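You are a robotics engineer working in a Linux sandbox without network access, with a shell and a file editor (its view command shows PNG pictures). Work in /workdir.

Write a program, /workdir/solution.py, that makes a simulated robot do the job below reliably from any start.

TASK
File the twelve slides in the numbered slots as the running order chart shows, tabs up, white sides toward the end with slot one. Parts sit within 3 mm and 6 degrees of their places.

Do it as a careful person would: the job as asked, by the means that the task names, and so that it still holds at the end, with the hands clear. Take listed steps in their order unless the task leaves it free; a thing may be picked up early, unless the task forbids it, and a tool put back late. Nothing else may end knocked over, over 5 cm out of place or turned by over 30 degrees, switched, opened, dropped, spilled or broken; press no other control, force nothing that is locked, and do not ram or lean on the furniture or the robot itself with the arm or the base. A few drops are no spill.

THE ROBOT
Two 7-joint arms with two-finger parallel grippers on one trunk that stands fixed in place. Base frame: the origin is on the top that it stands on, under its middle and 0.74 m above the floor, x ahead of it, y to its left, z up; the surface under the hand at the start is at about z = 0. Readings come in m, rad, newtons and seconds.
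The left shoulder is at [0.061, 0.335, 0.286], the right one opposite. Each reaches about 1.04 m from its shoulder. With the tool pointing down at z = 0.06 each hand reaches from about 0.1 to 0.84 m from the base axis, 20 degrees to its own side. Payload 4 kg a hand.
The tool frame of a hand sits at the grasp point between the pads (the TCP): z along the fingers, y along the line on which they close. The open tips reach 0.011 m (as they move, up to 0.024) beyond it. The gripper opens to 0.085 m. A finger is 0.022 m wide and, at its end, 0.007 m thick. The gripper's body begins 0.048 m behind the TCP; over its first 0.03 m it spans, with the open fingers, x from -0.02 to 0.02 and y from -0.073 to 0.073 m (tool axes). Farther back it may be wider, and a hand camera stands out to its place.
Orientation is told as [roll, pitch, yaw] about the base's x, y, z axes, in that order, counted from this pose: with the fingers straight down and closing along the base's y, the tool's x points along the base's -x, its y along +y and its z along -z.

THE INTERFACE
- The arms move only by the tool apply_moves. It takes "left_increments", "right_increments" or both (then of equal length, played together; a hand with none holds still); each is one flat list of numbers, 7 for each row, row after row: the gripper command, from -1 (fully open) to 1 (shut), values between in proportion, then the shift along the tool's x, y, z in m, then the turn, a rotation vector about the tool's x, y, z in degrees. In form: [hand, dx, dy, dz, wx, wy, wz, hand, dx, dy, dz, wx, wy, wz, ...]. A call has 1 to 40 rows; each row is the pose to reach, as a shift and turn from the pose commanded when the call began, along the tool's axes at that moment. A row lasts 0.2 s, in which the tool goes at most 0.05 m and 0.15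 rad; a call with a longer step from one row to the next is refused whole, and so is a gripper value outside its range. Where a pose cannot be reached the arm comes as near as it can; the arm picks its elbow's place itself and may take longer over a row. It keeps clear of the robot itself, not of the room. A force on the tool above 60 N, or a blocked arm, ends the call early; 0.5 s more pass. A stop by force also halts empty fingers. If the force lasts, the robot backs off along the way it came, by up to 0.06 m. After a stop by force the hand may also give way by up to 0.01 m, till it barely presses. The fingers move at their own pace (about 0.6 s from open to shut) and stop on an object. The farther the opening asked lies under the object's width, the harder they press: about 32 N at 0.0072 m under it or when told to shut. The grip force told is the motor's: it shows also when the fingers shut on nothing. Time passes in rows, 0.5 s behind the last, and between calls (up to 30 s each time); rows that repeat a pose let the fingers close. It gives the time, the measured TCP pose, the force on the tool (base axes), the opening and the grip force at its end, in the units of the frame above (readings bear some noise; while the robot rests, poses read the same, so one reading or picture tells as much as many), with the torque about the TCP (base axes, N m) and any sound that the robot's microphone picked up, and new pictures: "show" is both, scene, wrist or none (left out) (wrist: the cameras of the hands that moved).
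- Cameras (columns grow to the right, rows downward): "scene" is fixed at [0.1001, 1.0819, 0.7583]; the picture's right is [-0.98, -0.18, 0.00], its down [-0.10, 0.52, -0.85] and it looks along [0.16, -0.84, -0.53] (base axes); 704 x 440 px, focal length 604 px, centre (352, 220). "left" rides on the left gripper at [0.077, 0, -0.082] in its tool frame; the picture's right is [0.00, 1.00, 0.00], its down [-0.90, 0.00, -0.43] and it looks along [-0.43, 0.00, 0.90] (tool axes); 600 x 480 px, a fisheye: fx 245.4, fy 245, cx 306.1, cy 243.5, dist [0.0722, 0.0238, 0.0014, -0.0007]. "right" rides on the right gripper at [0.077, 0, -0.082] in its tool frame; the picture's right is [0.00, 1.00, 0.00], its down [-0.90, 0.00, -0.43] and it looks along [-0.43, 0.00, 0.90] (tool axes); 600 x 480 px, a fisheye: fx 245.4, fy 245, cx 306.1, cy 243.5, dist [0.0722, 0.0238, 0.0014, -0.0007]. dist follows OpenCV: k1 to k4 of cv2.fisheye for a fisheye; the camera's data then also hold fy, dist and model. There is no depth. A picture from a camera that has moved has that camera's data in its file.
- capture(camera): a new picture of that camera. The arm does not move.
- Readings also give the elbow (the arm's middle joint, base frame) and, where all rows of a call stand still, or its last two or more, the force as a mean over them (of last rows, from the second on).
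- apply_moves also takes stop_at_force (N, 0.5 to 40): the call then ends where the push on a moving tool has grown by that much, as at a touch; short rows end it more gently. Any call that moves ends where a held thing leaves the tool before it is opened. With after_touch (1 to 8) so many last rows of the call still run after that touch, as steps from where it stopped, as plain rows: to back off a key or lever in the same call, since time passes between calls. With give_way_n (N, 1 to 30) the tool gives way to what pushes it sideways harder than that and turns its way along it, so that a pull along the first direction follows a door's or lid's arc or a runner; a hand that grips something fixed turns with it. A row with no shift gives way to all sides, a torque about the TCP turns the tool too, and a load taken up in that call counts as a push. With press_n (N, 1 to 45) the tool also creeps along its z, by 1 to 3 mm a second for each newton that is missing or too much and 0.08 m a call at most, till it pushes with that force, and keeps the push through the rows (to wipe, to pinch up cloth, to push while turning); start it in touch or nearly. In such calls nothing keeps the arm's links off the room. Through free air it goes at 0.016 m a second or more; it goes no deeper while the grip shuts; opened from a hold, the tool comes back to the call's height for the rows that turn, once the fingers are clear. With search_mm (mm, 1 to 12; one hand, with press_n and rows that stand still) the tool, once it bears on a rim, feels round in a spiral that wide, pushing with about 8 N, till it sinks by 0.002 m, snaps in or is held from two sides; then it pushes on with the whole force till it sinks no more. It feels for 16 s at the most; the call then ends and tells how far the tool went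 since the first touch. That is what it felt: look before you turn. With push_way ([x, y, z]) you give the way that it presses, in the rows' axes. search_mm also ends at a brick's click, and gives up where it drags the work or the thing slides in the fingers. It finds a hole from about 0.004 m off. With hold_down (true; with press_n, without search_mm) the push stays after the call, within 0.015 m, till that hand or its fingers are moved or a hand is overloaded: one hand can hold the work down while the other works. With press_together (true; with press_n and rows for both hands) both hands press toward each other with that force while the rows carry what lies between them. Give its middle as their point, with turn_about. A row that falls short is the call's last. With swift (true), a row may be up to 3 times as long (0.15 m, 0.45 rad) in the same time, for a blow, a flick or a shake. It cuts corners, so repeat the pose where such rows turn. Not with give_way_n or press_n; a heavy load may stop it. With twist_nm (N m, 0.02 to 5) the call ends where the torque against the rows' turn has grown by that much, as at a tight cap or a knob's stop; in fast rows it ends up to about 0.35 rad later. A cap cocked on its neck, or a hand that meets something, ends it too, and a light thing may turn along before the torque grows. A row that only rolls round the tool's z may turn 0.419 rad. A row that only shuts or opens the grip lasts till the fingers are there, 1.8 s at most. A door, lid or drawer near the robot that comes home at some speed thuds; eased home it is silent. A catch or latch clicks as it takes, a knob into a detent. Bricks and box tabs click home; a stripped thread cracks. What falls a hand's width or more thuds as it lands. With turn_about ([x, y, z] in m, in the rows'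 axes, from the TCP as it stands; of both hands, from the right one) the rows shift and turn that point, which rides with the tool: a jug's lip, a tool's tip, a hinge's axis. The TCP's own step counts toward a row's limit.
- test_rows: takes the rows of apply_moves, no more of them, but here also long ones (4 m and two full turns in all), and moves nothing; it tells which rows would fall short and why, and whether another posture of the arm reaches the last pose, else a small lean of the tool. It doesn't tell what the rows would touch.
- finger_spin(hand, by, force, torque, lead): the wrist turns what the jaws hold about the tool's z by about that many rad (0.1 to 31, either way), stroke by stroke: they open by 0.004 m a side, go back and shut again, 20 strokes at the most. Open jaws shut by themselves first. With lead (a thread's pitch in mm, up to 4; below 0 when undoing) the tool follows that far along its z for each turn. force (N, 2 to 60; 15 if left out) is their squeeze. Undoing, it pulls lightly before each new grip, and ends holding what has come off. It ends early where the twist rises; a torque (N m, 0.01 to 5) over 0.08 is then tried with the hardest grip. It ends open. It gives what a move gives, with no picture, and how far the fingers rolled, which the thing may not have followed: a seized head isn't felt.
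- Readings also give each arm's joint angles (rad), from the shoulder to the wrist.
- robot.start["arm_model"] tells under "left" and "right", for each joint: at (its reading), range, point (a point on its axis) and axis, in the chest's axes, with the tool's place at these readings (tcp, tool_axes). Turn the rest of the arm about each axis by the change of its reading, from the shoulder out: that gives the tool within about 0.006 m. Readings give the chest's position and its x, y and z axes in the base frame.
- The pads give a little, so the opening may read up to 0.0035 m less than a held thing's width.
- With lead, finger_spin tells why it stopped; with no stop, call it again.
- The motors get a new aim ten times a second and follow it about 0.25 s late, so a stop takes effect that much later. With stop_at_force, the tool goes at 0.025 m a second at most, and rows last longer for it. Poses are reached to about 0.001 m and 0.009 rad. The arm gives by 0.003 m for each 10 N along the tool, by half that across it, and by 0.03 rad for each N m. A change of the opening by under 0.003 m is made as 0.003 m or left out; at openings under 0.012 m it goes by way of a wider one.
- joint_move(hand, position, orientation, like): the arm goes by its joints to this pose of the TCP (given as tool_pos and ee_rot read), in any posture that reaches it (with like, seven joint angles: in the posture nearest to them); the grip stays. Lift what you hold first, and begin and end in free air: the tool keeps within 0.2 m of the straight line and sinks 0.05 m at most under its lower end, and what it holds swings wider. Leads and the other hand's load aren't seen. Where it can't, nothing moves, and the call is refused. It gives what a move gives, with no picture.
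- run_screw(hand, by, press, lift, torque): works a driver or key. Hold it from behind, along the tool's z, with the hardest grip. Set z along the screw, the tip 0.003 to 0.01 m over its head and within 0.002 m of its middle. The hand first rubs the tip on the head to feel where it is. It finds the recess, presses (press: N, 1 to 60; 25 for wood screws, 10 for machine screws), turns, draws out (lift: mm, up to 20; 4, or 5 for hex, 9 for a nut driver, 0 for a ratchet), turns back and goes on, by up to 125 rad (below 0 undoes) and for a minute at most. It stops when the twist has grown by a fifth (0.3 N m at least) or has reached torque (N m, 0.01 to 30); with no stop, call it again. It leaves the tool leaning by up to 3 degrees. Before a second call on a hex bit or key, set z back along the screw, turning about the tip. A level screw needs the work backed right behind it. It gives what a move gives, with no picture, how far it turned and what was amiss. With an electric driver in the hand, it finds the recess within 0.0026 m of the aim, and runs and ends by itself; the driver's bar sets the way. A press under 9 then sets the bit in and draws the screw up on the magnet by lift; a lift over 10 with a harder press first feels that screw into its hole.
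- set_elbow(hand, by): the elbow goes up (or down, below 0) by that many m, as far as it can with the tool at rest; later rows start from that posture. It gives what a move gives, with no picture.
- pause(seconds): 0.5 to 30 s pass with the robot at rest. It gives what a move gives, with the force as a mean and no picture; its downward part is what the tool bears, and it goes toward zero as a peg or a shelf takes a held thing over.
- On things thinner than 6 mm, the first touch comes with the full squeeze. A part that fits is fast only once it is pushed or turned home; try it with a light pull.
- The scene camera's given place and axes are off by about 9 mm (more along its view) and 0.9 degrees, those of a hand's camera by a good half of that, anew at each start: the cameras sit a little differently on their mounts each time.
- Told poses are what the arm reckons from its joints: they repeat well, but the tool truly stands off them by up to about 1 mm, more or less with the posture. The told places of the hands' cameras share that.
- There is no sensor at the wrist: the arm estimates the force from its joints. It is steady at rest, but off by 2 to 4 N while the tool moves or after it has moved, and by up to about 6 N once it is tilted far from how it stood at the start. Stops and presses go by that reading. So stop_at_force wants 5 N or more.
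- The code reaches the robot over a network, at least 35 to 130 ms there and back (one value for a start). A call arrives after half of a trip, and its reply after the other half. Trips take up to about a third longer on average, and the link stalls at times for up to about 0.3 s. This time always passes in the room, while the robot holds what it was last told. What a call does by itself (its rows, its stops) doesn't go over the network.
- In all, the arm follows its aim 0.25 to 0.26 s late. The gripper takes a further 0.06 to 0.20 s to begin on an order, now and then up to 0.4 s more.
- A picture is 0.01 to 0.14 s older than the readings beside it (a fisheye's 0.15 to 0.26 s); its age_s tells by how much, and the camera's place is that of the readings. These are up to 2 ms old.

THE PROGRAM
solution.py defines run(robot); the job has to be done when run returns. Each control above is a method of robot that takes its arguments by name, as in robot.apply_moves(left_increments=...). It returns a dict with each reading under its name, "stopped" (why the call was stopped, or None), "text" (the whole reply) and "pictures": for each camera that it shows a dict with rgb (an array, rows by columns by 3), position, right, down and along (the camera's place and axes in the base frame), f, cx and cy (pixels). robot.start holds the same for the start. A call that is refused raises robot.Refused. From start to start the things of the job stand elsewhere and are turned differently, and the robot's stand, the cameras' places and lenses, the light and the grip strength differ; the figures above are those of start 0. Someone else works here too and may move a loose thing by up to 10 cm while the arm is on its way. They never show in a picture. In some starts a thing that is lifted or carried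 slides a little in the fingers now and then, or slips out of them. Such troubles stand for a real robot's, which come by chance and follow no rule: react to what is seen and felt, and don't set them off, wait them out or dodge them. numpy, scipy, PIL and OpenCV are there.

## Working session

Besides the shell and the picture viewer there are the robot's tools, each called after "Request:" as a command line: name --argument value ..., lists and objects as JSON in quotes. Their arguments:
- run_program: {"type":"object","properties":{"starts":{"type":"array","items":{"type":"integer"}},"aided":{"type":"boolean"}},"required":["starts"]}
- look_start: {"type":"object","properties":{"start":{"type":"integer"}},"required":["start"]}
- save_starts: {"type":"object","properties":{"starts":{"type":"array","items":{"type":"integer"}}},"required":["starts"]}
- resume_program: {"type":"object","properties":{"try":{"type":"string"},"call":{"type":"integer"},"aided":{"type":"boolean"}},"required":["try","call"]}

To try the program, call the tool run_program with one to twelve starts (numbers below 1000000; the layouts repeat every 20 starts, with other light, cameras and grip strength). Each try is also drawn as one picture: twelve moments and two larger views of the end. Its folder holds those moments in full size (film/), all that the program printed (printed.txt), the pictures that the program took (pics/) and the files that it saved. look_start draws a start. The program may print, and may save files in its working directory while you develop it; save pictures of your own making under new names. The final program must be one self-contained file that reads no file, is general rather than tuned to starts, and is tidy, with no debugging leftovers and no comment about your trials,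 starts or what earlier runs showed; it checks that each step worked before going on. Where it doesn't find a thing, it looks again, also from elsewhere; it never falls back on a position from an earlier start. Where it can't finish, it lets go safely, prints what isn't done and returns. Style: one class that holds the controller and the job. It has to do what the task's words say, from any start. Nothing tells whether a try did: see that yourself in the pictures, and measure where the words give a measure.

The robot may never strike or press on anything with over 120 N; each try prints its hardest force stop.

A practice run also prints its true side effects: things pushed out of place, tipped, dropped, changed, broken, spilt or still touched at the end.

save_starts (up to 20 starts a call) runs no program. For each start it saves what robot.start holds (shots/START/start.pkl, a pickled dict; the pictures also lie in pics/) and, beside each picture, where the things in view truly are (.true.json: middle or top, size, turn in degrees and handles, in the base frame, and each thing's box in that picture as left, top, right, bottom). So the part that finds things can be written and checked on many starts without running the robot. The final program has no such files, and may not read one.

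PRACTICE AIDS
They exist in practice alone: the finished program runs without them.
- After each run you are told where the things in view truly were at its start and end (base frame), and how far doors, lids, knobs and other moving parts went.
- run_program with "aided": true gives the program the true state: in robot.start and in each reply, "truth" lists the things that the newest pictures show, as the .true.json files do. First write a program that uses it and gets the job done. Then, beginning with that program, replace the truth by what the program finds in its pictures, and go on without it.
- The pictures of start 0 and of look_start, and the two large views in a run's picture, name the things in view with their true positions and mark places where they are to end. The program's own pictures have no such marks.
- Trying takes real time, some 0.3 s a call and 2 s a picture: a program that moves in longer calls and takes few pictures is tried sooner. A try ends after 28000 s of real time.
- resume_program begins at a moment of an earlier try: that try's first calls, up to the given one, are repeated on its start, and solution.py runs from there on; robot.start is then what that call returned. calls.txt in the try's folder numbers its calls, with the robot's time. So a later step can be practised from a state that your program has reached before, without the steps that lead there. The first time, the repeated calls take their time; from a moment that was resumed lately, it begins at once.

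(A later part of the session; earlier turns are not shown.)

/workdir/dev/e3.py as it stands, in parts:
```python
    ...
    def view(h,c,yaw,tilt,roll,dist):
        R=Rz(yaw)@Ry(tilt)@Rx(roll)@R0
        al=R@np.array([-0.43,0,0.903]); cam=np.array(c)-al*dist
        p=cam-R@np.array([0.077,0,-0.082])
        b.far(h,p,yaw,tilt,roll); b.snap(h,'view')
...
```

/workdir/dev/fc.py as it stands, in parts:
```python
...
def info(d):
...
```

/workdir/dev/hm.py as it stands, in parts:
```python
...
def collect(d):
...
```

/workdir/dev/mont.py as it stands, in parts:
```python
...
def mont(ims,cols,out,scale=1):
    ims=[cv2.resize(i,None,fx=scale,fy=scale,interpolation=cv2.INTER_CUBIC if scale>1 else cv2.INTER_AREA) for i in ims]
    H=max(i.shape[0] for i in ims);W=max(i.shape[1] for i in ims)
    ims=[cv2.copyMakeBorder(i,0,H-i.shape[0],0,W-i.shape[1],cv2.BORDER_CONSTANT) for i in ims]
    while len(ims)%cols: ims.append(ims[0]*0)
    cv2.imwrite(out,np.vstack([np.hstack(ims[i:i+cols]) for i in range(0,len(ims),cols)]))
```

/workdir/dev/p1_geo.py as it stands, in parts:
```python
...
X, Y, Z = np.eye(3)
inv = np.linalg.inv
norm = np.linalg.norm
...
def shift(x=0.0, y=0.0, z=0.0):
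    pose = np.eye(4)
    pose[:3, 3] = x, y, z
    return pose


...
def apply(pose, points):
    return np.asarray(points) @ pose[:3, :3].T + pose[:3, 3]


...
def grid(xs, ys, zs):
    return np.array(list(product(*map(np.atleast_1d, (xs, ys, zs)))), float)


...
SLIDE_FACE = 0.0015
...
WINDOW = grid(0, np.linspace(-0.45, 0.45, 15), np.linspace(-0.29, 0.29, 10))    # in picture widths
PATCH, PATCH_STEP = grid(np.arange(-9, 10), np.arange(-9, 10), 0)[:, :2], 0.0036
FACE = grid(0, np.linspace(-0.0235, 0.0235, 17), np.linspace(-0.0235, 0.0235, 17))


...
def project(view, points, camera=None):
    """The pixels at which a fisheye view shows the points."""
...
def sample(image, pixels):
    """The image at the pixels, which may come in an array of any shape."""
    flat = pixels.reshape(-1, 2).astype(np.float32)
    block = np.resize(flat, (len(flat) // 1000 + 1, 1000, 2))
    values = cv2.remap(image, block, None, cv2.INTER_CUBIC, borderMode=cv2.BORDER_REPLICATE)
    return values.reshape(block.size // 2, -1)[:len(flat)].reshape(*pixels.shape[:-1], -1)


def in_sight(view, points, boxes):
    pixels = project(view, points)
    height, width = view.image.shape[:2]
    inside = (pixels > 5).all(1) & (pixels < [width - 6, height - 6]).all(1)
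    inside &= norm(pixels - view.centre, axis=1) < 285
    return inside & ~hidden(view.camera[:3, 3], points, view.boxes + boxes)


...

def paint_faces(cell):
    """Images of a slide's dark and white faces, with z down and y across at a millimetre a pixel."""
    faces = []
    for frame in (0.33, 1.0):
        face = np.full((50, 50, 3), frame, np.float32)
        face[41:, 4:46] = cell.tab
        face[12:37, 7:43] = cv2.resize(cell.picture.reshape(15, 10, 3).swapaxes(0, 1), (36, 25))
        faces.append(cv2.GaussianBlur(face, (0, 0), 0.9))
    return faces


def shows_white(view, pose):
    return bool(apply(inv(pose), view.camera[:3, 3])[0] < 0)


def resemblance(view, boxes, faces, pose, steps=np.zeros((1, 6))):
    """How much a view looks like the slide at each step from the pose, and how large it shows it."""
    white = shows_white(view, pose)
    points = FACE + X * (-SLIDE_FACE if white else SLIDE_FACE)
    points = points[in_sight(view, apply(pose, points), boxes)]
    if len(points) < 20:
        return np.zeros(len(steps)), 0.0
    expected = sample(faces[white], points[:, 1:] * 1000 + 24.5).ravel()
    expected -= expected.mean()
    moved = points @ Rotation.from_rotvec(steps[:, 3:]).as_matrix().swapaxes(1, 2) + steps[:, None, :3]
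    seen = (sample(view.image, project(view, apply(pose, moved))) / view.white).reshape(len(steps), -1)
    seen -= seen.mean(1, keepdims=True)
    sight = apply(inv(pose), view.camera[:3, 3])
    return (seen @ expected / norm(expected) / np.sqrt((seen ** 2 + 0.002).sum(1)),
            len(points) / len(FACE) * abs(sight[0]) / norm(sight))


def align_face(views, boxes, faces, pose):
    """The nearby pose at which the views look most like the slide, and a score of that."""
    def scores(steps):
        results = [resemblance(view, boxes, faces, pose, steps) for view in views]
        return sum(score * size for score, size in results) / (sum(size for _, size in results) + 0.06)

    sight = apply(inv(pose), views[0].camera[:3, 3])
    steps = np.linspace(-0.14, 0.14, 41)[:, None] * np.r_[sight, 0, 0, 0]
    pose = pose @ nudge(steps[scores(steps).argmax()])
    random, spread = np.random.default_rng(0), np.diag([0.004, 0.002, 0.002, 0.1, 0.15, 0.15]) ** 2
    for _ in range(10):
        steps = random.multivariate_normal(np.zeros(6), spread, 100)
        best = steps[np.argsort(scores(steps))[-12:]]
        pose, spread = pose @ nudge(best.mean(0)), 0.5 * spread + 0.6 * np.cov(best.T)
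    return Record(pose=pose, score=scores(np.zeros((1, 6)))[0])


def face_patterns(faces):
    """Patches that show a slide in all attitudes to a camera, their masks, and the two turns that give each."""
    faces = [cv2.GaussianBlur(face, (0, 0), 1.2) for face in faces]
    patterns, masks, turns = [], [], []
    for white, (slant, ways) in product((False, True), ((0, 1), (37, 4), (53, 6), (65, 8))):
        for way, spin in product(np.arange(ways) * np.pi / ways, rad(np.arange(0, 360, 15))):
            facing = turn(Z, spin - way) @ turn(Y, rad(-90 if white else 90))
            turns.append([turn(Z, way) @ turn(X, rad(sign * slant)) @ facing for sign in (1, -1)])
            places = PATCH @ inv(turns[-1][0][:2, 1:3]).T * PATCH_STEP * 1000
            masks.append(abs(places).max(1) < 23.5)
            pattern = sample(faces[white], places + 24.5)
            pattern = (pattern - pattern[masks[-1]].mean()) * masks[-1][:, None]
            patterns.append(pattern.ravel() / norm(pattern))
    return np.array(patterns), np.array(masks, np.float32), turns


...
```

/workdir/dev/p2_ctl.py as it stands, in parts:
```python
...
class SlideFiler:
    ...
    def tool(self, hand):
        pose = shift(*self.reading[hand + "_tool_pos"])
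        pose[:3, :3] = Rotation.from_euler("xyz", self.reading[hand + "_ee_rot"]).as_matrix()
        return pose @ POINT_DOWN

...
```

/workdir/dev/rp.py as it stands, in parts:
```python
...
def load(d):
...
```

```bash
cd /workdir; cat dev/tail.py; echo -----; cat dev/x_drop.py; echo -----; cat dev/h2.py; echo ----; cat dev/fc.py; echo ----; cat dev/mk.sh dev/ev.sh dev/show.py; ls runs
```

```text
# ---- development recorder
import pickle as _pk, time as _tm, traceback as _tb
class _Rec:
    def __init__(s, r):
        s.r = r; s.Refused = r.Refused; s.start = r.start; s.log = [('start', None, s.strip(r.start))]
    def strip(s, o):
        o = dict(o)
        if o.get('pictures'):
            o['pictures'] = {c: {**p, 'rgb': cv2.imencode('.png', np.asarray(p['rgb']))[1]} for c, p in o['pictures'].items()}
        return o
    def __getattr__(s, n):
        def f(**k):
            try: o = getattr(s.r, n)(**k)
            except s.Refused as e:
                print('   REFUSED', n, str(e)[:200]); s.log.append((n, k, None)); raise
            s.log.append((n, k, s.strip(o)))
            if n == 'test_rows' and 'short' in o['text']: print('   test:', o['text'][o['text'].find('('):][:100])
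            if n == 'joint_move': print('   joint_move', k['hand'])
            if o.get('stopped'): print('   [%d] stop:' % (len(s.log) - 1), o['stopped'][:110])
            if n == 'apply_moves' and any(w in o['text'] for w in ('sound', 'thud', 'click', 'heard')): print('   SOUND', [l for l in o['text'].split('\n') if any(w in l for w in ('sound', 'thud', 'click', 'heard'))])
            return o
        return f
_fit_pose = fit_pose
def fit_pose(view, model, pose, *a, **k):
    f = _fit_pose(view, model, pose, *a, **k)
    d = step_between(pose, f.pose)
    if _VERB: print('   fit #%s %s pin %.2f sh %.2f n %d d %s %s' % (getattr(view, 'no', '?'), model.name, f.pinned, f.share, len(f.matches.points) if f.matches else 0, np.round(d[:3] * 1000, 1), np.round(np.degrees(d[3:]), 1)))
    if hasattr(view, 'fits'): view.fits.append((model, f))
    return f
_VERB = True
class _Dev(SlideFiler):
    views = []
    def look(s, hand, picture=None):
        v = super().look(hand, picture); v.no = len(s.robot.log) - 1; v.fits = []; s.views.append(v)
        if not getattr(s.robot, 'replay', False) and len(s.views) > 40: s.views.pop(0)
        return v
    def calibrate(s, hand, thing, sightings):
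        ok = super().calibrate(hand, thing, sightings); d = step_between(np.eye(4), s.mount[hand])
        print('  CAL', hand, ok, len(sightings), np.round(d[:3] * 1000, 1), np.round(np.degrees(d[3:]), 2), np.round(thing.pose[:2, 3], 4), round(np.degrees(heading(thing.pose)) - 90, 1)); return ok
    def survey(s):
        global _VERB
        _VERB = False; super().survey(); _VERB = True
        print('  ORDER', [(s.racks[1] is k.holder) * 6 + k.slot for k in s.slides], 'OK' if [(s.racks[1] is k.holder) * 6 + k.slot for k in s.slides] == [7, 0, 10, 4, 2, 11, 3, 9, 1, 8, 5, 6] else 'DIFFERENT', 'flipped', [k.number for k in s.slides if k.facing[0, 0] < 0])
    def measure_hold(s, view):
        global _VERB
        p = s.held.pose; n = len(view.fits); _VERB = False; ok = super().measure_hold(view); _VERB = True; d = step_between(p, s.held.pose)
        r = resemblance(view, s.blockers(view, without=s.held.slide), s.held.slide.faces, view.tool @ s.held.pose)[0][0]
        print('   hold #%d ok %d sh %.2f best %.2f d %s %s' % (view.no, ok, view.fits[-1][1].share if ok else 0, r, np.round(d[:3] * 1000, 1), np.round(np.degrees(d[3:]), 1))); return ok
    def seen_in_slot(s, view, slide):
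        r = super().seen_in_slot(view, slide); print('   seat #%d %.2f' % (view.no, r)); return r
    def true(s, slide):
        name = 'lightning rainbow sunset moon lighthouse mountain oak sailboat dunes barn bridge sunflower'.split()[slide.number] + ' slide'
        for _, _, o in s.robot.log[::-1][:6]:
            for t in (o or {}).get('truth') or []:
                if t['name'] == name: return 'true %s yaw %s tilt %s z %s' % (t['centre'], t['yaw'], t['tilt'], t['foot_top_z'])
    def search(s, slide):
        t = _tm.process_time(); p = super().search(slide)
        print('  FOUND call', len(s.robot.log), np.round(p[:3, 3], 4), 'n', np.round(p[:3, 0], 2), 'up', np.round(p[:3, 2], 2), s.true(slide), 'cpu %.0f' % (_tm.process_time() - t)); return p
    def inspect(s, slide, guesses, views):
        f = super().inspect(slide, guesses, views)
        print('   inspect #%d guess %.2f %s -> %.2f %s' % (views[0].no, guesses[0].score, np.round(guesses[0].pose[:3, 3], 3), f.score, np.round(f.pose[:3, 3], 3))); return f
    def pick_up(s, slide, hand, pose, pick):
        g = inv(pose) @ pick; n = len(s.robot.log); super().pick_up(slide, hand, pose, pick)
        print('  PICK call', n, hand, 'tool tilt', round(np.degrees(np.arccos(-pick[2, 2]))), 'z in slide', np.round(g[:3, 2], 2), 'held', bool(s.held), 'force', s.reading[hand + '_force'], 'gap', s.reading[hand + '_finger_gap'])
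    def lay_down(s):
        n = len(s.robot.log); t = _tm.process_time(); k = s.held.slide; super().lay_down(); print('  LAY call', n, np.round(k.lies[:3, 3], 3), np.round(k.lies[:3, 2], 2), 'cpu %.0f' % (_tm.process_time() - t))
    def plan(s, slide):
        hand, g = super().plan(slide)
        print('SLIDE', slide.number + 1, 'call', len(s.robot.log), hand, 'white' if g[0, 0] < 0 else 'dark', 'lean', round(np.degrees(np.arcsin(g[0, 2]))), 't', round(s.reading['time'])); return hand, g
    def insert(s, spot):
        print('  insert', spot.holder.model.name, spot.slot + 1, 'flipped' * int(spot.facing[0, 0] < 0), 'call', len(s.robot.log)); return super().insert(spot)
def run(robot):
    r = _Rec(robot); t = _tm.process_time()
    try:
        j = _Dev(r); j.run()
    except Exception: print(_tb.format_exc())
    finally:
        print('  cpu', round(_tm.process_time() - t, 1), 'calls', len(r.log)); _pk.dump(r.log, open('log.pkl', 'wb'))
        print(' ' * 2500)
-----

_tr = SlideFiler.travel; _rng = np.random.default_rng(1); _dropped = set()
def _travel(s, hand, pose):
    if s.held and s.held.slide.number not in _dropped and s.held.slide.number in _DROP:
        _dropped.add(s.held.slide.number)
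        path = s.route(hand, s.tool(hand), pose, s.held.pose); n = int(_rng.integers(3, max(4, min(len(path) - 1, 14))))
        path = (s.line(s.aimed[hand], path[0], 0.048) + path[1:])[:n + 2]
        rows = s.rows(hand, path); v = rows[hand + '_increments']
        for i in range(n - 1, len(path)): v[7 * i] = -0.5
        print('  FORCED DROP row', n); s.reading = s.robot.apply_moves(**rows); s.aimed[hand] = s.tool(hand); s.set_fingers(hand, 0.065)
        return False
    return _tr(s, hand, pose)
SlideFiler.travel = _travel
_fs = SlideFiler.file_slide
def _skip(s, slide):
    try: _fs(s, slide)
    except RuntimeError as e:
        print('FAIL', slide.number + 1, e, 'call', len(s.robot.log), s.true(slide))
        if s.held: raise
SlideFiler.file_slide = _skip
_DROP = {0, 1, 2, 3}
_N = 4
def _run(s):
    s.survey()
    for k in s.slides[:_N]: s.file_slide(k)
SlideFiler.run = _run
-----
# offline: new measure_hold on logged hold views vs truth
from fc import *
import hm
E=[]
for d in sys.argv[1:]:
    cells,white,V=info(d); j=N.SlideFiler.__new__(N.SlideFiler); last=None
    for v,p0,boxes,t,k,key in hm.collect(d):
        v.image=cv2.GaussianBlur(np.asarray(cv2.imdecode(v.png,1),np.float32),(0,0),0.6); v.white=white[v.hand]
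        if key!=last: j.held=N.Record(slide=N.Record(faces=N.paint_faces(cells[k])),pose=p0); last=key
        j.blockers=lambda view,without=None: boxes
        ok=j.measure_hold(v); r,size=N.resemblance(v,boxes,j.held.slide.faces,v.tool@j.held.pose)
        e=N.apply(N.inv(v.tool@j.held.pose),t['centre'])*1000; a=np.degrees(N.step_between(p0,j.held.pose)[3:]); E.append(np.r_[e,a,r[0]])
        if not ok or abs(e[0])>1.7 or abs(e[2])>2.2 or abs(a).max()>2.5 or r[0]<.65: print(d,v.no,'s',k+1,ok,e.round(1),a.round(1),r.round(2),round(size,2),'lean',round(np.degrees(np.arcsin(p0[2,0]))))
E=np.array(E); print(len(E),'mean',E.mean(0).round(2),'sd',E.std(0).round(2),'min',np.sort(E[:,6])[:12].round(2))
----
# per run: faces + white balance (from the run's own program's survey), and all views
import sys,os,io,pickle,contextlib,importlib.util,numpy as np
from replay import *
import devsol as N
N._VERB=False
ORDER='lightning rainbow sunset moon lighthouse mountain oak sailboat dunes barn bridge sunflower'.split()
def own(d):
    sp=importlib.util.spec_from_file_location('m',f'/workdir/runs/{d}/solution.py'); S=importlib.util.module_from_spec(sp); sys.dont_write_bytecode=True; sp.loader.exec_module(S); return S
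def info(d):
    c=f'/tmp/fc_{d}.pkl'
    if os.path.exists(c): return pickle.load(open(c,'rb'))
    S=own(d); r=Replay(d); sights=[[] for _ in range(12)]; white={}; V={}
    ca=S.cell_appearance; sa=S.slide_appearance
    def ca2(view,boxes,chart,cell):
        k=[i for i in range(12) if S.CELLS[i] is cell][0]; sights[k]+=filter(None,[N.cell_appearance(view,boxes,chart,cell)]); return ca(view,boxes,chart,cell)
    def sa2(view,*a):
        o=sa(view,*a)
        if o: white[view.hand]=o.white
        return o
    S.cell_appearance=ca2; S.slide_appearance=sa2
    class J(S._Dev):
        def look(s,hand,picture=None):
            v=super().look(hand,picture); e=r.all[v.no][2]
            if s.slides: V[v.no]=S.Record(v=v,truth=e.get('truth'),png=e['pictures'][hand]['rgb'],solids=s.blockers(v),things=[(t.model.name,t.pose) for t in s.things])
            return v
    with contextlib.redirect_stdout(io.StringIO()):
        try: J(r).run()
        except (Diverged,Exception) as e: pass
    for x in V.values(): x.v.image=None; x.v.fits=None
    o=([N.blend(s) for s in sights],white,V); pickle.dump(o,open(c,'wb')); return o
def ready(x,white):
    v=x.v; v.image=cv2.GaussianBlur(np.asarray(cv2.imdecode(x.png,1),np.float32),(0,0),0.6); v.white=white[v.hand]; return v
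----
#!/bin/bash
cd /workdir/dev; cat p1_geo.py p2_ctl.py p3_job.py > core.py
if [ "$1" = final ]; then cp core.py ../solution.py; else cat core.py tail.py $1 > ../solution.py; fi
cat core.py tail.py > devsol.py; python3 -m py_compile ../solution.py; rm -rf ../__pycache__
#!/bin/bash
# events of runs: ev.sh PREFIX
cd /workdir/runs
for d in $1*; do echo "== $d"; python3 - $d <<'P'
import sys,re
cur=''
for l in open(sys.argv[1]+'/printed.txt'):
    l=l.rstrip()
    if l.startswith('SLIDE'): cur=l; shown=False; continue
    m=re.match(r'\s+hold #(\d+) ok (\d) sh (\S+) best (\S+) d \[(.*?)\] \[(.*?)\]',l)
    if m:
        d=list(map(float,m[5].split())); a=list(map(float,m[6].split()))
        if m[2]=='1' and max(map(abs,d))<2 and max(map(abs,a))<3 and float(m[4])>.68: continue
    elif l.strip().startswith(('fit #','CAL','insert file')) or not l.strip() or (l.strip().startswith('ORDER') and 'OK flipped []' in l): continue
    if cur: print(' ',cur); cur=''
    print('   ',l.strip()[:150])
P
done
import sys,numpy as np,cv2
from rp import *; from mont import mont
import devsol as S
def draw(v,calls,K=3,crop=(130,70,480,400)):
    im=cv2.resize(v.rgb[crop[1]:crop[3],crop[0]:crop[2],::-1],None,fx=K,fy=K,interpolation=cv2.INTER_CUBIC)
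    for c in calls:
        M=dict(file=S.FILE,rack=S.RACK,chart=S.CHART,slide=S.SLIDE[c['white']])[c['name']]; f=c['fit']
        p=S.edge_profiles(v,M,f.pose,c['boxes'],2)
        if p is None: continue
        m=S.edge_matches(p); g=m.found.copy(); g[g]=abs(m.offset)<0.8
        for q,ok in zip(p.pixels,g): cv2.circle(im,tuple(((q-crop[:2]+.5)*K-.5).round().astype(int)),2 if K>2 else 1,(0,255,0) if ok else (0,0,255),-1)
    cv2.putText(im,str(v.no),(5,20),0,0.7,(0,255,255),2); return im
if __name__=='__main__':
    V=load(sys.argv[1]); ims=[]; full=sys.argv[2]=='full'
    for n in map(int,sys.argv[2+full:]):
        v=prep(V[n]); calls=list({c['name']:c for c in getattr(v,'calls',[])}.values())
        ims.append(draw(v,calls,1,(0,0,600,480)) if full else draw(v,calls))
    mont(ims,3,'/tmp/m.png',1 if full else 0.6)
002_start1
003_start1
004_start10
005_start16
006_start0
007_start0
007_start2
008_start0
008_start11
008_start15
008_start3
008_start5
008_start8
009_start3
010_start0
010_start1
010_start4
010_start5
011_start10
011_start12
011_start2
011_start5
011_start6
011_start7
011_start8
011_start9
012_start7
013_start11
013_start13
013_start14
013_start15
013_start16
013_start17
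013_start18
013_start19
013_start22
013_start26
013_start28
```

```bash
cd /workdir; sed -n 296,376p dev/p1_geo.py; echo ----; cat dev/hm.py; cat dev/mont.py; cat dev/rp.py; cat dev/replay.py
```

```text
                 edge([x, s * window_side, -0.011], [x, s * window_side, 0.011], -s * Y, ink, 10, 2)]
    return Record(name="slide", edges=edge_table(rows), solids=[], slots=[])


FILE, RACK, CHART = file_model(), rack_model(), chart_model()
SLIDE = {white: slide_model(white) for white in (True, False)}


def grasp_on_slide(white_side, lean, reach):
    """The tool's pose in a slide's frame; a positive lean takes the wrist to the white side.

    The fingertips end `reach` under the slide's top. The pads overhang the white face only
    a little, to spare the slide filed before it.
    """
    depth = reach + PAD_WIDTH * min(np.sin(lean), 0)
    corner = shift(-0.0047 + FILE.headroom * max(np.tan(lean), 0), 0, SLIDE_HALF - depth)
    return corner @ turn(Y, -lean) @ shift(PAD_WIDTH / 2, 0, TIP) @ turn(Z, 0 if white_side else np.pi) @ POINT_DOWN


def corner_grasp(lean, bite):
    """A leaning grasp for a slide that lies on something: the pads end `bite` past its far face."""
    side = np.sign(lean)
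    corner = shift(side * (SLIDE_FACE + bite), 0, SLIDE_HALF - 0.013)
    return (corner @ turn(Y, -lean) @ shift(-side * PAD_WIDTH / 2, 0, TIP)
            @ turn(Z, 0 if side > 0 else np.pi) @ POINT_DOWN)


# The grasps for a fallen slide, with the cost of each.
LOOSE_GRASPS = [(grasp_on_slide(side, rad(lean), GRIP_REACH), abs(lean) / 20)
                for side, lean in product((True, False), (0, 19, -19))]
LOOSE_GRASPS += [(corner_grasp(rad(side * lean), bite), 1.0 + (bite == 0))
                 for side, lean, bite in product((1, -1), (28, 35, 44, 55, 70, 90, 110), (0.005, 0))]


# ---------------------------------------------------------------- pictures

def project(view, points, camera=None):
    """The pixels at which a fisheye view shows the points."""
    camera = view.camera if camera is None else camera
    local = (points - camera[:3, 3]) @ camera[:3, :3]
    radius = np.hypot(local[..., 0], local[..., 1]) + 1e-12
    angle = np.minimum(np.arctan2(radius, local[..., 2]), 1.5)
    bent = angle * np.polyval(np.r_[view.distortion[::-1], 1], angle ** 2)
    return local[..., :2] * (bent / radius)[..., None] * view.focal + view.centre


def sample(image, pixels):
    """The image at the pixels, which may come in an array of any shape."""
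    flat = pixels.reshape(-1, 2).astype(np.float32)
    block = np.resize(flat, (len(flat) // 1000 + 1, 1000, 2))
    values = cv2.remap(image, block, None, cv2.INTER_CUBIC, borderMode=cv2.BORDER_REPLICATE)
    return values.reshape(block.size // 2, -1)[:len(flat)].reshape(*pixels.shape[:-1], -1)


def in_sight(view, points, boxes):
    pixels = project(view, points)
    height, width = view.image.shape[:2]
    inside = (pixels > 5).all(1) & (pixels < [width - 6, height - 6]).all(1)
    inside &= norm(pixels - view.centre, axis=1) < 285
    return inside & ~hidden(view.camera[:3, 3], points, view.boxes + boxes)


def edge_profiles(view, model, pose, boxes, reach):
    """For each edge point in sight, how much the picture looks like that edge along its normal."""
    edges = model.edges
    sight = apply(inv(pose), view.camera[:3, 3]) - edges.point
    slope = np.clip((sight * edges.inward).sum(1) / np.maximum(sight[:, 2], 1e-3), -8, 8)
    keep = (slope > edges.slopes[:, 0]) & (slope < edges.slopes[:, 1])
    keep &= in_sight(view, apply(pose, edges.point), boxes)
    if keep.sum() < 8:
        return None
    points, look = edges.point[keep], edges.look[keep]
    pixels = project(view, apply(pose, points))
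    tangents = project(view, apply(pose, points + 1e-3 * edges.along[keep])) - pixels
    tangents /= norm(tangents, axis=1, keepdims=True)
    normals = tangents[:, ::-1] * [1, -1]
    inward = project(view, apply(pose, points + 1e-3 * edges.inward[keep])) - pixels
    normals *= np.sign((inward * normals).sum(1, keepdims=True))
    offsets = np.arange(-reach - 0.5, reach + 0.6, 0.5)
    line = pixels[:, None] + offsets[:, None] * normals[:, None]
    colours = np.mean([sample(view.image, line + t * tangents[:, None]) for t in (-1, 0, 1)], axis=0)
----
# offline test of measure_hold on logged views against truth
import sys,re,pickle,io,contextlib,importlib.util,numpy as np
from replay import *
import devsol as N
N._VERB=False
ORDER='lightning rainbow sunset moon lighthouse mountain oak sailboat dunes barn bridge sunflower'.split()
def collect(d):
    import os
    c=f'/tmp/hm_{d}.pkl'
    if os.path.exists(c): return pickle.load(open(c,'rb'))
    sp=importlib.util.spec_from_file_location('m',f'/workdir/runs/{d}/solution.py'); S=importlib.util.module_from_spec(sp); sys.dont_write_bytecode=True; sp.loader.exec_module(S)
    r=Replay(d); out=[]
    class J(S._Dev):
        def measure_hold(s,view):
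            if not hasattr(s.held,'p0'): s.held.p0=s.held.pose
            t=[t for t in r.all[view.no][2].get('truth',[]) if t['name']==ORDER[s.held.slide.number]+' slide']
            v=S.Record(**{k:x for k,x in vars(view).items() if k not in('image','fits')}); v.png=r.all[view.no][2]['pictures'][view.hand]['rgb']
            if t: out.append((v,s.held.p0,s.blockers(view,without=s.held.slide),t[0],s.held.slide.number,id(s.held.p0)))
            return super().measure_hold(view)
    with contextlib.redirect_stdout(io.StringIO()):
        try: J(r).run()
        except (Diverged,Exception) as e: pass
    pickle.dump(out,open(c,'wb')); return out
if __name__=='__main__':
  E=[]
  for d in sys.argv[1:]:
    j=N.SlideFiler.__new__(N.SlideFiler); last=None
    for v,p0,boxes,t,k,key in collect(d):
        v.image=cv2.GaussianBlur(np.asarray(cv2.imdecode(v.png,1),np.float32),(0,0),0.6)
        if key!=last: j.held=N.Record(slide=None,pose=p0); last=key
        j.blockers=lambda view,without=None: boxes
        sh=[]; f0=j.fit_slide
        def fs(*a): f=N.SlideFiler.fit_slide(j,*a); sh.append(f.share); return f
        j.fit_slide=fs; ok=j.measure_hold(v)
        e=N.apply(N.inv(v.tool@j.held.pose),t['centre'])*1000; a=np.degrees(N.step_between(p0,j.held.pose)[3:]); E.append(np.r_[e,a,max(sh)])
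        if not ok or abs(e[0])>1.6 or abs(e[2])>2.2 or abs(a).max()>2: print(d,v.no,'s',k+1,ok,e.round(1),a.round(1),np.round(sh,2),'lean',round(np.degrees(np.arcsin(p0[2,0]))))
  E=np.array(E); print(len(E),'mean',E.mean(0).round(2),'sd',E.std(0).round(2),'min share',np.sort(E[:,6])[:8].round(2))
import sys,cv2,numpy as np
def mont(ims,cols,out,scale=1):
    ims=[cv2.resize(i,None,fx=scale,fy=scale,interpolation=cv2.INTER_CUBIC if scale>1 else cv2.INTER_AREA) for i in ims]
    H=max(i.shape[0] for i in ims);W=max(i.shape[1] for i in ims)
    ims=[cv2.copyMakeBorder(i,0,H-i.shape[0],0,W-i.shape[1],cv2.BORDER_CONSTANT) for i in ims]
    while len(ims)%cols: ims.append(ims[0]*0)
    cv2.imwrite(out,np.vstack([np.hstack(ims[i:i+cols]) for i in range(0,len(ims),cols)]))
# replay a run with its own program; cache views with their fits
import sys,os,pickle,io,contextlib,importlib.util,numpy as np,cv2
from replay import *
def load(d):
    c=f'/tmp/rp_{d}.pkl'
    if os.path.exists(c): return pickle.load(open(c,'rb'))
    sp=importlib.util.spec_from_file_location('m',f'/workdir/runs/{d}/solution.py'); S=importlib.util.module_from_spec(sp); sys.dont_write_bytecode=True; sp.loader.exec_module(S)
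    r=Replay(d); f0=S.fit_pose
    def fp(view,model,pose,boxes,**k):
        f=f0(view,model,pose,boxes,**k); view.calls=getattr(view,'calls',[])+[dict(name=model.name,white=model is S.SLIDE[True],pose0=pose,boxes=boxes(f.pose),fit=f,k=k)]; return f
    S.fit_pose=fp
    with contextlib.redirect_stdout(io.StringIO()):
        j=S._Dev(r)
        try: j.run()
        except (Diverged,Exception) as e: print(repr(e),file=sys.stderr)
    V={}
    for v in j.views:
        v.fits=None; e=r.all[v.no][2]; v.truth=e.get('truth'); v.png=e['pictures'][v.hand]['rgb']; v.image=None; V[v.no]=v
    pickle.dump(V,open(c,'wb')); return V
def prep(v):
    v.rgb=cv2.imdecode(v.png,1); v.image=cv2.GaussianBlur(np.asarray(v.rgb,np.float32),(0,0),0.6); return v
import pickle,cv2,numpy as np
class Refused(Exception): pass
class Diverged(BaseException): pass
def dec(o):
    if o is None: return None
    o=dict(o)
    if o.get('pictures'): o['pictures']={c:{**p,'rgb':cv2.imdecode(p['rgb'],1)} for c,p in o['pictures'].items()}
    return o
class Replay:
    Refused=Refused; replay=True
    def __init__(s,d):
        s.all=pickle.load(open(f'/workdir/runs/{d}/log.pkl','rb')); s.start=dec(s.all[0][2]); s.log=[s.all[0]]
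    def __getattr__(s,n):
        def f(**k):
            i=len(s.log)
            if i>=len(s.all): raise Diverged('end')
            if s.all[i][0]!=n: raise Diverged(f'{i}: {n} vs {s.all[i][0]}')
            s.log.append(s.all[i])
            if s.all[i][2] is None: raise Refused()
            return dec(s.all[i][2])
        return f
```

```bash
cd /workdir/dev; cat > h3.py <<'E'
from fc import *
import hm
from mont import mont
ims=[]
def rect(v,pose,boxes,faces):
    white=N.shows_white(v,pose); g=np.arange(-30,30,.5)/1000
    pts=np.array([[(-1 if white else 1)*.0015,y,z] for z in -g for y in g]); w=N.apply(pose,pts)
    im=(N.sample(v.image,N.project(v,w))/v.white).reshape(120,120,3); m=N.in_sight(v,w,boxes).reshape(120,120)
    t=N.sample(faces[white],pts[:,1:]*1000+24.5).reshape(120,120,3)
    b=np.hstack([im,t*(0.4+0.6*m[...,None])]); return np.uint8(np.clip(b,0,1.2)/1.2*255)[...,::-1]
for a in sys.argv[1:]:
    d,nos=a.split(':'); nos=list(map(int,nos.split(',')))
    cells,white,V=info(d)
    for v,p0,boxes,t,k,key in hm.collect(d):
        if v.no not in nos: continue
        rgb=cv2.imdecode(v.png,1); v.image=cv2.GaussianBlur(np.asarray(rgb,np.float32),(0,0),0.6); v.white=white[v.hand]
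        pose=v.tool@p0; faces=N.paint_faces(cells[k])
        r=cv2.resize(rect(v,pose,boxes,faces),None,fx=1.5,fy=1.5)
        c=cv2.resize(rgb[170:380,200:410,::-1],(180,180))
        o=np.hstack([c,r]).copy(); cv2.putText(o,f'{d[-2:]} {v.no} {N.resemblance(v,boxes,faces,pose)[0][0]:.2f}',(3,14),0,.5,(0,255,255),1); ims.append(o)
mont(ims,3,'/tmp/m.png')
E
python3 h3.py 013_start11:57,60,167 013_start22:296,347 013_start14:276; python3 h2.py 013_start11 013_start22 | head -70
```

```text
013_start11 57 s 1 False [ 0.1  0.6 -0.4] [-0. -0. -0.] [0.02] 0.72 lean -10
013_start11 60 s 1 False [-1.   0.3  0.4] [-0. -0. -0.] [0.34] 0.71 lean -10
013_start11 63 s 1 False [-0.2  0.2 -0.2] [-0. -0. -0.] [0.37] 0.71 lean -10
013_start11 79 s 2 True [ 0.4  0.6 -0.6] [0.2 0.2 0.2] [0.53] 0.58 lean 0
013_start11 101 s 3 True [-0.3  0.9 -0. ] [ 0.1  0.1 -0.1] [0.6] 0.6 lean 0
013_start11 123 s 4 True [-0.3  0.7 -1.5] [-0.2  0.6 -0. ] [0.63] 0.57 lean 0
013_start11 167 s 6 False [-0.3  0.3 -0.3] [ 0. -0.  0.] [0.23] 0.6 lean 0
013_start11 189 s 7 True [-0.6  0.3 -0. ] [-0.  -0.1  0.2] [0.59] 0.59 lean 0
013_start11 211 s 8 True [-0.4  1.1 -0.3] [0.1 0.2 0. ] [0.49] 0.58 lean 0
013_start11 233 s 9 True [-0.1  0.3 -0.3] [ 0.   0.4 -0.2] [0.63] 0.58 lean 0
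013_start11 277 s 11 False [ 0.3 -0.5 -0.3] [-0. -0. -0.] [0.37] 0.6 lean 0
013_start11 299 s 12 True [-1.3  0.9 -0.5] [0.3 0.2 0.2] [0.56] 0.71 lean -10
013_start22 87 s 2 True [ 0.1 -1.2  0.2] [-0.4  0.1 -0.4] [0.62] 0.49 lean 0
013_start22 126 s 4 True [0.2 0.6 0.6] [-0.   0.3  0.2] [0.6] 0.79 lean -19
013_start22 178 s 5 True [-0.5  0.8  0. ] [-0.1 -0.2  0.1] [0.52] 0.8 lean -19
013_start22 181 s 5 True [0.1 1.1 0.6] [-0.1 -0.5 -0. ] [0.58] 0.79 lean -19
013_start22 187 s 5 True [0.1 1.  0.9] [ 0.1 -0.4 -0.2] [0.59] 0.8 lean -19
013_start22 190 s 5 True [0.3 1.1 0. ] [-0.  -0.2  0.2] [0.58] 0.79 lean -19
013_start22 207 s 5 True [-0.3 -0.9  0.3] [ 0.1  0.3 -0. ] [0.59] 0.6 lean 0
013_start22 273 s 8 True [ 0.3 -0.8  0.4] [-0.4 -0.1 -0.1] [0.59] 0.62 lean 0
013_start22 296 s 9 False [-0.2  0.8 -0.3] [ 0.  0. -0.] [0.46] 0.88 lean -28
013_start22 299 s 9 True [-0.2  1.5  0.4] [ 0.  -0.5  0.1] [0.49] 0.88 lean -28
013_start22 302 s 9 True [0.  1.2 0.2] [-0.  -0.5  0.1] [0.53] 0.87 lean -28
013_start22 307 s 9 True [0.1 1.5 0.8] [-0.   0.5  0.1] [0.56] 0.86 lean -28
013_start22 327 s 10 True [-0.3 -1.2 -0.1] [ 0.2  0.5 -0.5] [0.63] 0.61 lean 0
013_start22 347 s 11 False [-0.7  0.1 -0.2] [-0. -0. -0.] [0.43] 0.88 lean -28
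013_start22 350 s 11 True [-0.1  1.1  0. ] [-0.2 -0.9  0. ] [0.46] 0.87 lean -28
013_start22 353 s 11 False [0.2 1.6 0.4] [-0.2 -0.9  0. ] [0.48] 0.87 lean -28
81 mean [-0.27  0.1  -0.1   0.05  0.06 -0.13  0.67] sd [0.58 0.91 0.48 0.19 0.35 0.17 0.15] min [0.02 0.23 0.34 0.37 0.37 0.43 0.46 0.46 0.48 0.49 0.49 0.52]
```

View /tmp/m.png

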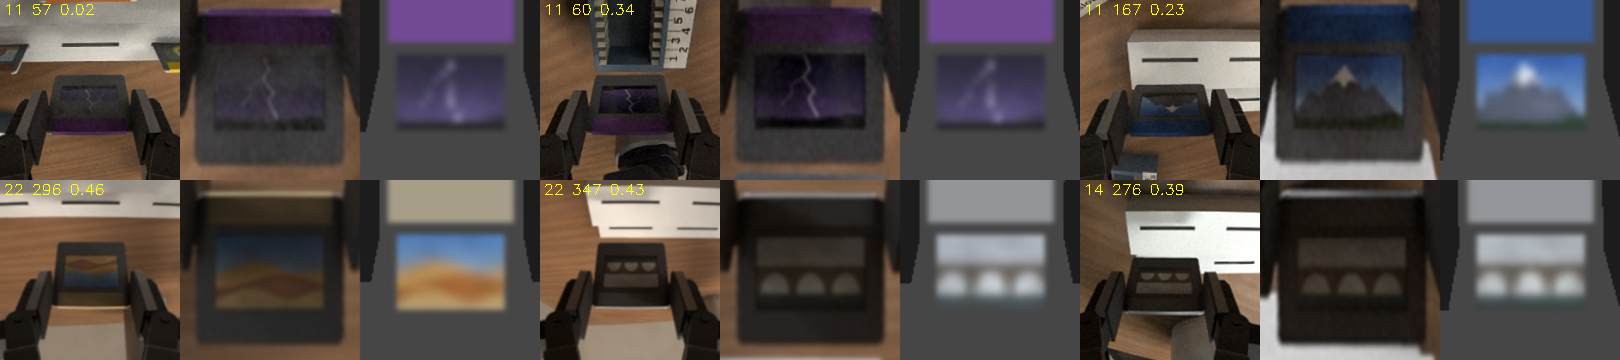

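```bash
cd /workdir/dev; cat f1.py; python3 - <<'E'
import re
s=open('p1_geo.py').read()
a=s.index('def paint_faces(cell):'); b=s.index('def shows_white')
s=s[:a]+'''def paint_face(cell):
    """A slide's face with z down and y across at a millimetre a pixel: its colours, and its frame's share."""
    face = np.tile(np.float32([0, 0, 0, 1]), (50, 50, 1))
    face[41:, 4:46] = *cell.tab, 0
    face[12:37, 7:43, :3] = cv2.resize(cell.picture.reshape(15, 10, 3).swapaxes(0, 1), (36, 25))
    face[12:37, 7:43, 3] = 0
    return cv2.GaussianBlur(face, (0, 0), 0.9)


def face_colours(face, places, tone):
    """The colours at places (y, z) on a face whose frame has the given tone."""
    values = sample(face, places * 1000 + 24.5)
    return values[..., :3] + tone * values[..., 3:]


'''+s[b:]
a=s.index('def resemblance('); b=s.index('def align_face')
s=s[:a]+'''def resemblance(view, boxes, face, pose, steps=np.zeros((1, 6))):
    """How much a view looks like the slide at each step from the pose, and how large it shows it."""
    def pattern(colours, noise):
        mean = colours.mean(1, keepdims=True)
        colours = (colours / (0.5 * mean + 0.5 * mean.mean(2, keepdims=True) + 0.05))
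        colours = (colours - CAST * colours.mean(1, keepdims=True) - (1 - CAST) * colours.mean((1, 2), keepdims=True)).reshape(len(colours), -1)
        return colours / np.sqrt((colours ** 2 + noise ** 2).sum(1, keepdims=True))

    white = shows_white(view, pose)
    points = FACE + X * (-SLIDE_FACE if white else SLIDE_FACE)
    points = points[in_sight(view, apply(pose, points), boxes)]
    if len(points) < 20:
        return np.zeros(len(steps)), 0.0
    expected = np.array([face_colours(face, points[:, 1:], tone) for tone in FRAME_TONES[white]])
    moved = points @ Rotation.from_rotvec(steps[:, 3:]).as_matrix().swapaxes(1, 2) + steps[:, None, :3]
    seen = sample(view.image, project(view, apply(pose, moved))) / view.white
    sight = apply(inv(pose), view.camera[:3, 3])
    return ((pattern(seen, NOISE) @ pattern(expected, 0).T).max(1),
            len(points) / len(FACE) * abs(sight[0]) / norm(sight))


'''+s[b:]
s=s.replace('''def face_patterns(faces):''','def face_patterns(face):').replace("    faces = [cv2.GaussianBlur(face, (0, 0), 1.2) for face in faces]\n","    face = cv2.GaussianBlur(face, (0, 0), 1.2)\n")
s=s.replace("PATCH_STEP * 1000\n            masks.append(abs(places).max(1) < 23.5)\n            pattern = sample(faces[white], places + 24.5)","PATCH_STEP\n            masks.append(abs(places).max(1) < 0.0235)\n            pattern = face_colours(face, places, FRAME_TONES[white][1])")
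s=re.sub(r'(?<![_a-z])faces(?=[,)])','face',s)
s=s.replace("FACE = grid(0, np.linspace(-0.0235","CAST, NOISE = 1.0, 0.05\nFRAME_TONES = {True: (0.8, 1.0, 1.4), False: (0.2, 0.35, 0.6)}     # of the white and the dark side, by the light\nFACE = grid(0, np.linspace(-0.0235")
open('p1_geo.py','w').write(s)
for f in ('p3_job.py','tail.py','h2.py','h3.py','f1.py'):
    s=open(f).read(); s=s.replace('paint_faces','paint_face').replace('.faces','.face').replace('faces=N','face=N'); open(f,'w').write(s)
E
grep -n "faces" p1_geo.py p3_job.py; ./mk.sh x_drop.py; python3 h2.py 013_start11 013_start22 013_start14 013_start19| tail -40
```

```text
from fc import *
import time
for d,n,name in (('013_start14',90,'rainbow'),('013_start16',307,'sunflower'),('013_start19',282,'barn'),('011_start8',235,'sailboat'),('011_start6',169,'lighthouse')):
    cells,white,V=info(d); x=V[n]; v=ready(x,white); faces=N.paint_faces(cells[ORDER.index(name)]); t=[t for t in x.truth if name in t['name']][0]
    t0=time.time(); P=N.coarse_faces(v,[],faces,np.array(t['centre'])+[.03,.04,0],0.2,8); t1=time.time()
    F=[N.align_face([v],x.solids,faces,p,[.005,.002,.002,.1,.15,.15],7) for p in P]
    print(d,name,t['centre'],t['yaw'],'time %.1f %.1f'%(t1-t0,time.time()-t1))
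    for i in np.argsort([-f.score for f in F])[:6]:
        f=F[i]; print('   rank',i//2,'%.2f'%f.score,(f.pose[:3,3]*1000).round(),'normal',f.pose[:3,0].round(2),'up',f.pose[:3,2].round(2))
p1_geo.py:7:Frames: a slide's white side faces its -x and its tab is at +z. The file's x runs from slot
p1_geo.py:627:def coarse_faces(view, boxes, face, centre, radius, count):
p3_job.py:2:        """Note the appearance of each slide in a rack, and which way its white side faces."""
p3_job.py:258:            poses = coarse_faces(view, self.body + carried(self.chart.pose, CHART.bulk), slide.face, centre, radius, 8)
013_start11 57 s 1 False [ 0.1  0.6 -0.4] [-0. -0. -0.] [0.16] 0.72 lean -10
013_start11 79 s 2 True [ 0.4  0.6 -0.6] [0.2 0.2 0.2] [0.62] 0.58 lean 0
013_start11 101 s 3 True [-0.3  0.9 -0. ] [ 0.1  0.1 -0.1] [0.62] 0.6 lean 0
013_start11 167 s 6 True [-0.4  0.8 -0.6] [ 0.4  0.2 -0.1] [0.6] 0.58 lean 0
013_start11 277 s 11 True [ 0.1  0.3 -0.2] [0.1 0.  0. ] [0.49] 0.58 lean 0
013_start11 299 s 12 False [-0.8  0.5 -0.1] [0. 0. 0.] [0.5] 0.72 lean -10
013_start22 296 s 9 True [-0.5  1.1 -0.1] [ 0.1 -0.2 -0.2] [0.51] 0.86 lean -28
013_start22 299 s 9 True [-0.1  1.5  0.4] [ 0.1 -0.4 -0.1] [0.61] 0.88 lean -28
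013_start22 347 s 11 True [-0.3  0.1  0.6] [-0.2 -0.1  0. ] [0.58] 0.88 lean -28
013_start14 63 s 1 False [-0.1  0.5 -0.2] [ 0. -0.  0.] [0.43] 0.61 lean 0
013_start14 85 s 2 True [-0.9 -0.1  0.1] [-0.2  0.3 -0.2] [0.32] 0.7 lean -10
013_start14 100 s 3 True [-0.3 -0.5  0.1] [-0.1  0.  -0. ] [0.59] 0.59 lean 0
013_start14 166 s 6 True [-0.5 -0.5  0.2] [ 0.1 -0.1 -0.1] [0.46] 0.6 lean 0
013_start14 188 s 7 True [-0.6 -1.1  0.1] [-0.1  0.   0. ] [0.65] 0.59 lean 0
013_start14 210 s 8 True [-1.1 -0.3  0.4] [-0.   0.1 -0. ] [0.63] 0.6 lean 0
013_start14 232 s 9 True [-1.  -0.5 -0.2] [-0.1  0.4 -0.3] [0.54] 0.81 lean -19
013_start14 276 s 11 True [-1.3 -0.4  0.4] [-0.1  0.2 -0.3] [0.42] 0.72 lean -10
013_start19 58 s 1 True [0.1 0.1 2.8] [ 0. -0.  0.] [0.93] 0.42 lean -10
013_start19 81 s 2 False [0.2 0.9 0.4] [-0.  0. -0.] [0.41] 0.58 lean 0
013_start19 292 s 11 True [-0.2  0.4  1. ] [ 0.4 -0.1 -0. ] [0.4] 0.81 lean -19
013_start19 314 s 12 False [1.1 0.3 0.1] [ 0. -0.  0.] [0.52] 0.63 lean 0
013_start19 333 s 12 True [-0.8  0.4 -0. ] [-0.   0.7 -0.1] [0.65] 0.61 lean 0
013_start19 345 s 12 True [-1.1  0.7  0.2] [ 0.  -0.4 -0.1] [0.63] 0.61 lean 0
013_start19 348 s 12 True [-1.2  0.3  0.3] [-0.1  0.2  0.2] [0.65] 0.6 lean 0
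159 mean [-0.32 -0.1   0.13  0.03  0.1  -0.12  0.75] sd [0.58 0.82 0.65 0.21 0.37 0.18 0.12] min [0.16 0.32 0.4  0.41 0.42 0.43 0.46 0.49 0.5  0.51 0.52 0.54]
```

```bash
cd /workdir/dev; cat > sc.py <<'E'
# score variants on held views (positives) and on negatives
from fc import *
import hm
from scipy.spatial.transform import Rotation
D=[]
slips=N.grid(np.linspace(-0.001,0.001,3),[-.001,0,.001],np.arange(-0.012,0.0045,0.001))
rng=np.random.default_rng(0)
def samp(v,boxes,pose,half,steps):
    white=N.shows_white(v,pose); F=N.grid(0,np.linspace(-half,half,17),np.linspace(-half,half,17))
    F=F[(abs(F[:,1])+abs(F[:,2]))<2*half-.002]
    pts=F+N.X*(-.0015 if white else .0015); pts=pts[N.in_sight(v,N.apply(pose,pts),boxes)]
    return white,pts,N.sample(v.image,N.project(v,N.apply(pose,pts+steps[:,None])))/v.white
for d in ['013_start11','013_start22','013_start14','013_start19','013_start13','013_start16','013_start17','013_start18','013_start26']:
    cells,white,V=info(d); faces=[N.paint_face(c) for c in cells]
    for v,p0,boxes,t,k,key in hm.collect(d):
        v.image=cv2.GaussianBlur(np.asarray(cv2.imdecode(v.png,1),np.float32),(0,0),0.6); v.white=white[v.hand]
        pose=v.tool@p0; e=N.apply(N.inv(pose),t['centre']); pose=pose@N.shift(z=e[2]*(abs(e[2])>.002))
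        neg=np.c_[rng.uniform(-.02,.02,60),rng.uniform(-.08,.08,60),rng.uniform(-.12,-.05,60)]
        D.append((d,v.no,k,faces,{h:samp(v,boxes,pose,h,np.vstack([slips,neg])) for h in (.0235,.0222)}))
pickle.dump((D,slips),open('/tmp/sc.pkl','wb'))
E
python3 sc.py; cat > sc2.py <<'E'
import pickle,numpy as np,devsol as N
D,slips=pickle.load(open('/tmp/sc.pkl','rb')); n=len(slips)
def mk(kind,c0,cast,noise):
    def pat(c,nz):
        c=np.maximum(c,0)
        if kind=='log': c=np.log(c+c0*c.mean((1,2),keepdims=True)+0.02)
        elif kind=='lin': c=c/(c.mean((1,2),keepdims=True)+.05)
        c=(c-cast*c.mean(1,keepdims=True)-(1-cast)*c.mean((1,2),keepdims=True)).reshape(len(c),-1)
        return c/np.sqrt((c**2+nz**2).sum(1,keepdims=True))
    return lambda seen,exp:(pat(seen,noise)@pat(exp,0).T).max(1)
for h in (.0235,.0222):
  for tones in ((0.2,.35,.6),(0.2,.3,.45,.7)):
   for a in (('lin',0,1,.05),('log',.3,1,.04),('log',1,1,.025),('log',.3,.7,.04)):
    f=mk(*a); P=[];Z=[];G=[];O=[];M=[]
    for d,no,k,faces,S in D:
        white,pts,seen=S[h]; T=(0.8,1,1.4) if white else tones
        ex=lambda k:np.array([N.face_colours(faces[k],pts[:,1:],t) for t in T])
        s=f(seen,ex(k)); P.append(s[:n].max()); Z.append(slips[s[:n].argmax(),2]); G.append(s[n:].max()); M.append(s[:n].max()-s[:n][abs(slips[:,2])>.0035].max())
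        O.append(f(seen[:n],ex((k+1)%12)).max())
    P=np.array(P);Z=np.array(Z)*1000
    print(h,len(tones),a,'pos mean %.2f low'%P.mean(),np.sort(P)[[0,1,3,10]].round(2),'z sd %.2f max %.0f'%(Z.std(),abs(Z).max()),'margin',np.sort(M)[[0,3,10]].round(2),'neg',np.percentile(G,[50,95,100]).round(2),'other',np.percentile(O,[50,95]).round(2))
E
python3 sc2.py
```

```text
0.0235 3 ('lin', 0, 1, 0.05) pos mean 0.80 low [0.4  0.43 0.48 0.56] z sd 1.56 max 12 margin [0. 0. 0.] neg [0.4  0.59 0.77] other [0.45 0.82]
0.0235 3 ('log', 0.3, 1, 0.04) pos mean 0.76 low [0.38 0.38 0.45 0.48] z sd 1.65 max 12 margin [0. 0. 0.] neg [0.4  0.61 0.77] other [0.43 0.78]
0.0235 3 ('log', 1, 1, 0.025) pos mean 0.77 low [0.39 0.4  0.47 0.53] z sd 1.61 max 12 margin [0. 0. 0.] neg [0.41 0.61 0.78] other [0.44 0.8 ]
0.0235 3 ('log', 0.3, 0.7, 0.04) pos mean 0.76 low [0.37 0.38 0.45 0.49] z sd 1.65 max 12 margin [0. 0. 0.] neg [0.4  0.61 0.77] other [0.42 0.77]
0.0235 4 ('lin', 0, 1, 0.05) pos mean 0.81 low [0.47 0.48 0.5  0.59] z sd 1.67 max 12 margin [0. 0. 0.] neg [0.4  0.6  0.77] other [0.46 0.82]
0.0235 4 ('log', 0.3, 1, 0.04) pos mean 0.78 low [0.43 0.43 0.45 0.49] z sd 1.70 max 12 margin [0. 0. 0.] neg [0.41 0.61 0.77] other [0.45 0.78]
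0.0235 4 ('log', 1, 1, 0.025) pos mean 0.79 low [0.45 0.46 0.48 0.53] z sd 1.68 max 12 margin [0. 0. 0.] neg [0.41 0.61 0.78] other [0.46 0.8 ]
0.0235 4 ('log', 0.3, 0.7, 0.04) pos mean 0.78 low [0.43 0.43 0.45 0.49] z sd 1.72 max 12 margin [0. 0. 0.] neg [0.4  0.61 0.77] other [0.45 0.77]
0.0222 3 ('lin', 0, 1, 0.05) pos mean 0.82 low [0.39 0.4  0.5  0.6 ] z sd 1.53 max 11 margin [0.   0.   0.01] neg [0.39 0.6  0.76] other [0.45 0.84]
0.0222 3 ('log', 0.3, 1, 0.04) pos mean 0.79 low [0.37 0.39 0.41 0.53] z sd 1.63 max 11 margin [0.   0.   0.01] neg [0.4  0.62 0.75] other [0.43 0.8 ]
0.0222 3 ('log', 1, 1, 0.025) pos mean 0.80 low [0.39 0.39 0.48 0.52] z sd 1.56 max 11 margin [0. 0. 0.] neg [0.4  0.61 0.76] other [0.44 0.82]
0.0222 3 ('log', 0.3, 0.7, 0.04) pos mean 0.79 low [0.37 0.39 0.42 0.53] z sd 1.66 max 12 margin [0.   0.   0.01] neg [0.39 0.61 0.75] other [0.43 0.79]
0.0222 4 ('lin', 0, 1, 0.05) pos mean 0.84 low [0.46 0.46 0.5  0.61] z sd 1.60 max 11 margin [0.   0.   0.01] neg [0.39 0.6  0.76] other [0.46 0.84]
0.0222 4 ('log', 0.3, 1, 0.04) pos mean 0.81 low [0.42 0.42 0.44 0.53] z sd 1.61 max 11 margin [0.   0.   0.01] neg [0.4  0.62 0.75] other [0.44 0.8 ]
0.0222 4 ('log', 1, 1, 0.025) pos mean 0.82 low [0.44 0.45 0.49 0.52] z sd 1.63 max 11 margin [0. 0. 0.] neg [0.4  0.61 0.76] other [0.46 0.82]
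0.0222 4 ('log', 0.3, 0.7, 0.04) pos mean 0.81 low [0.42 0.43 0.45 0.53] z sd 1.62 max 11 margin [0.   0.   0.01] neg [0.39 0.61 0.75] other [0.44 0.79]
```

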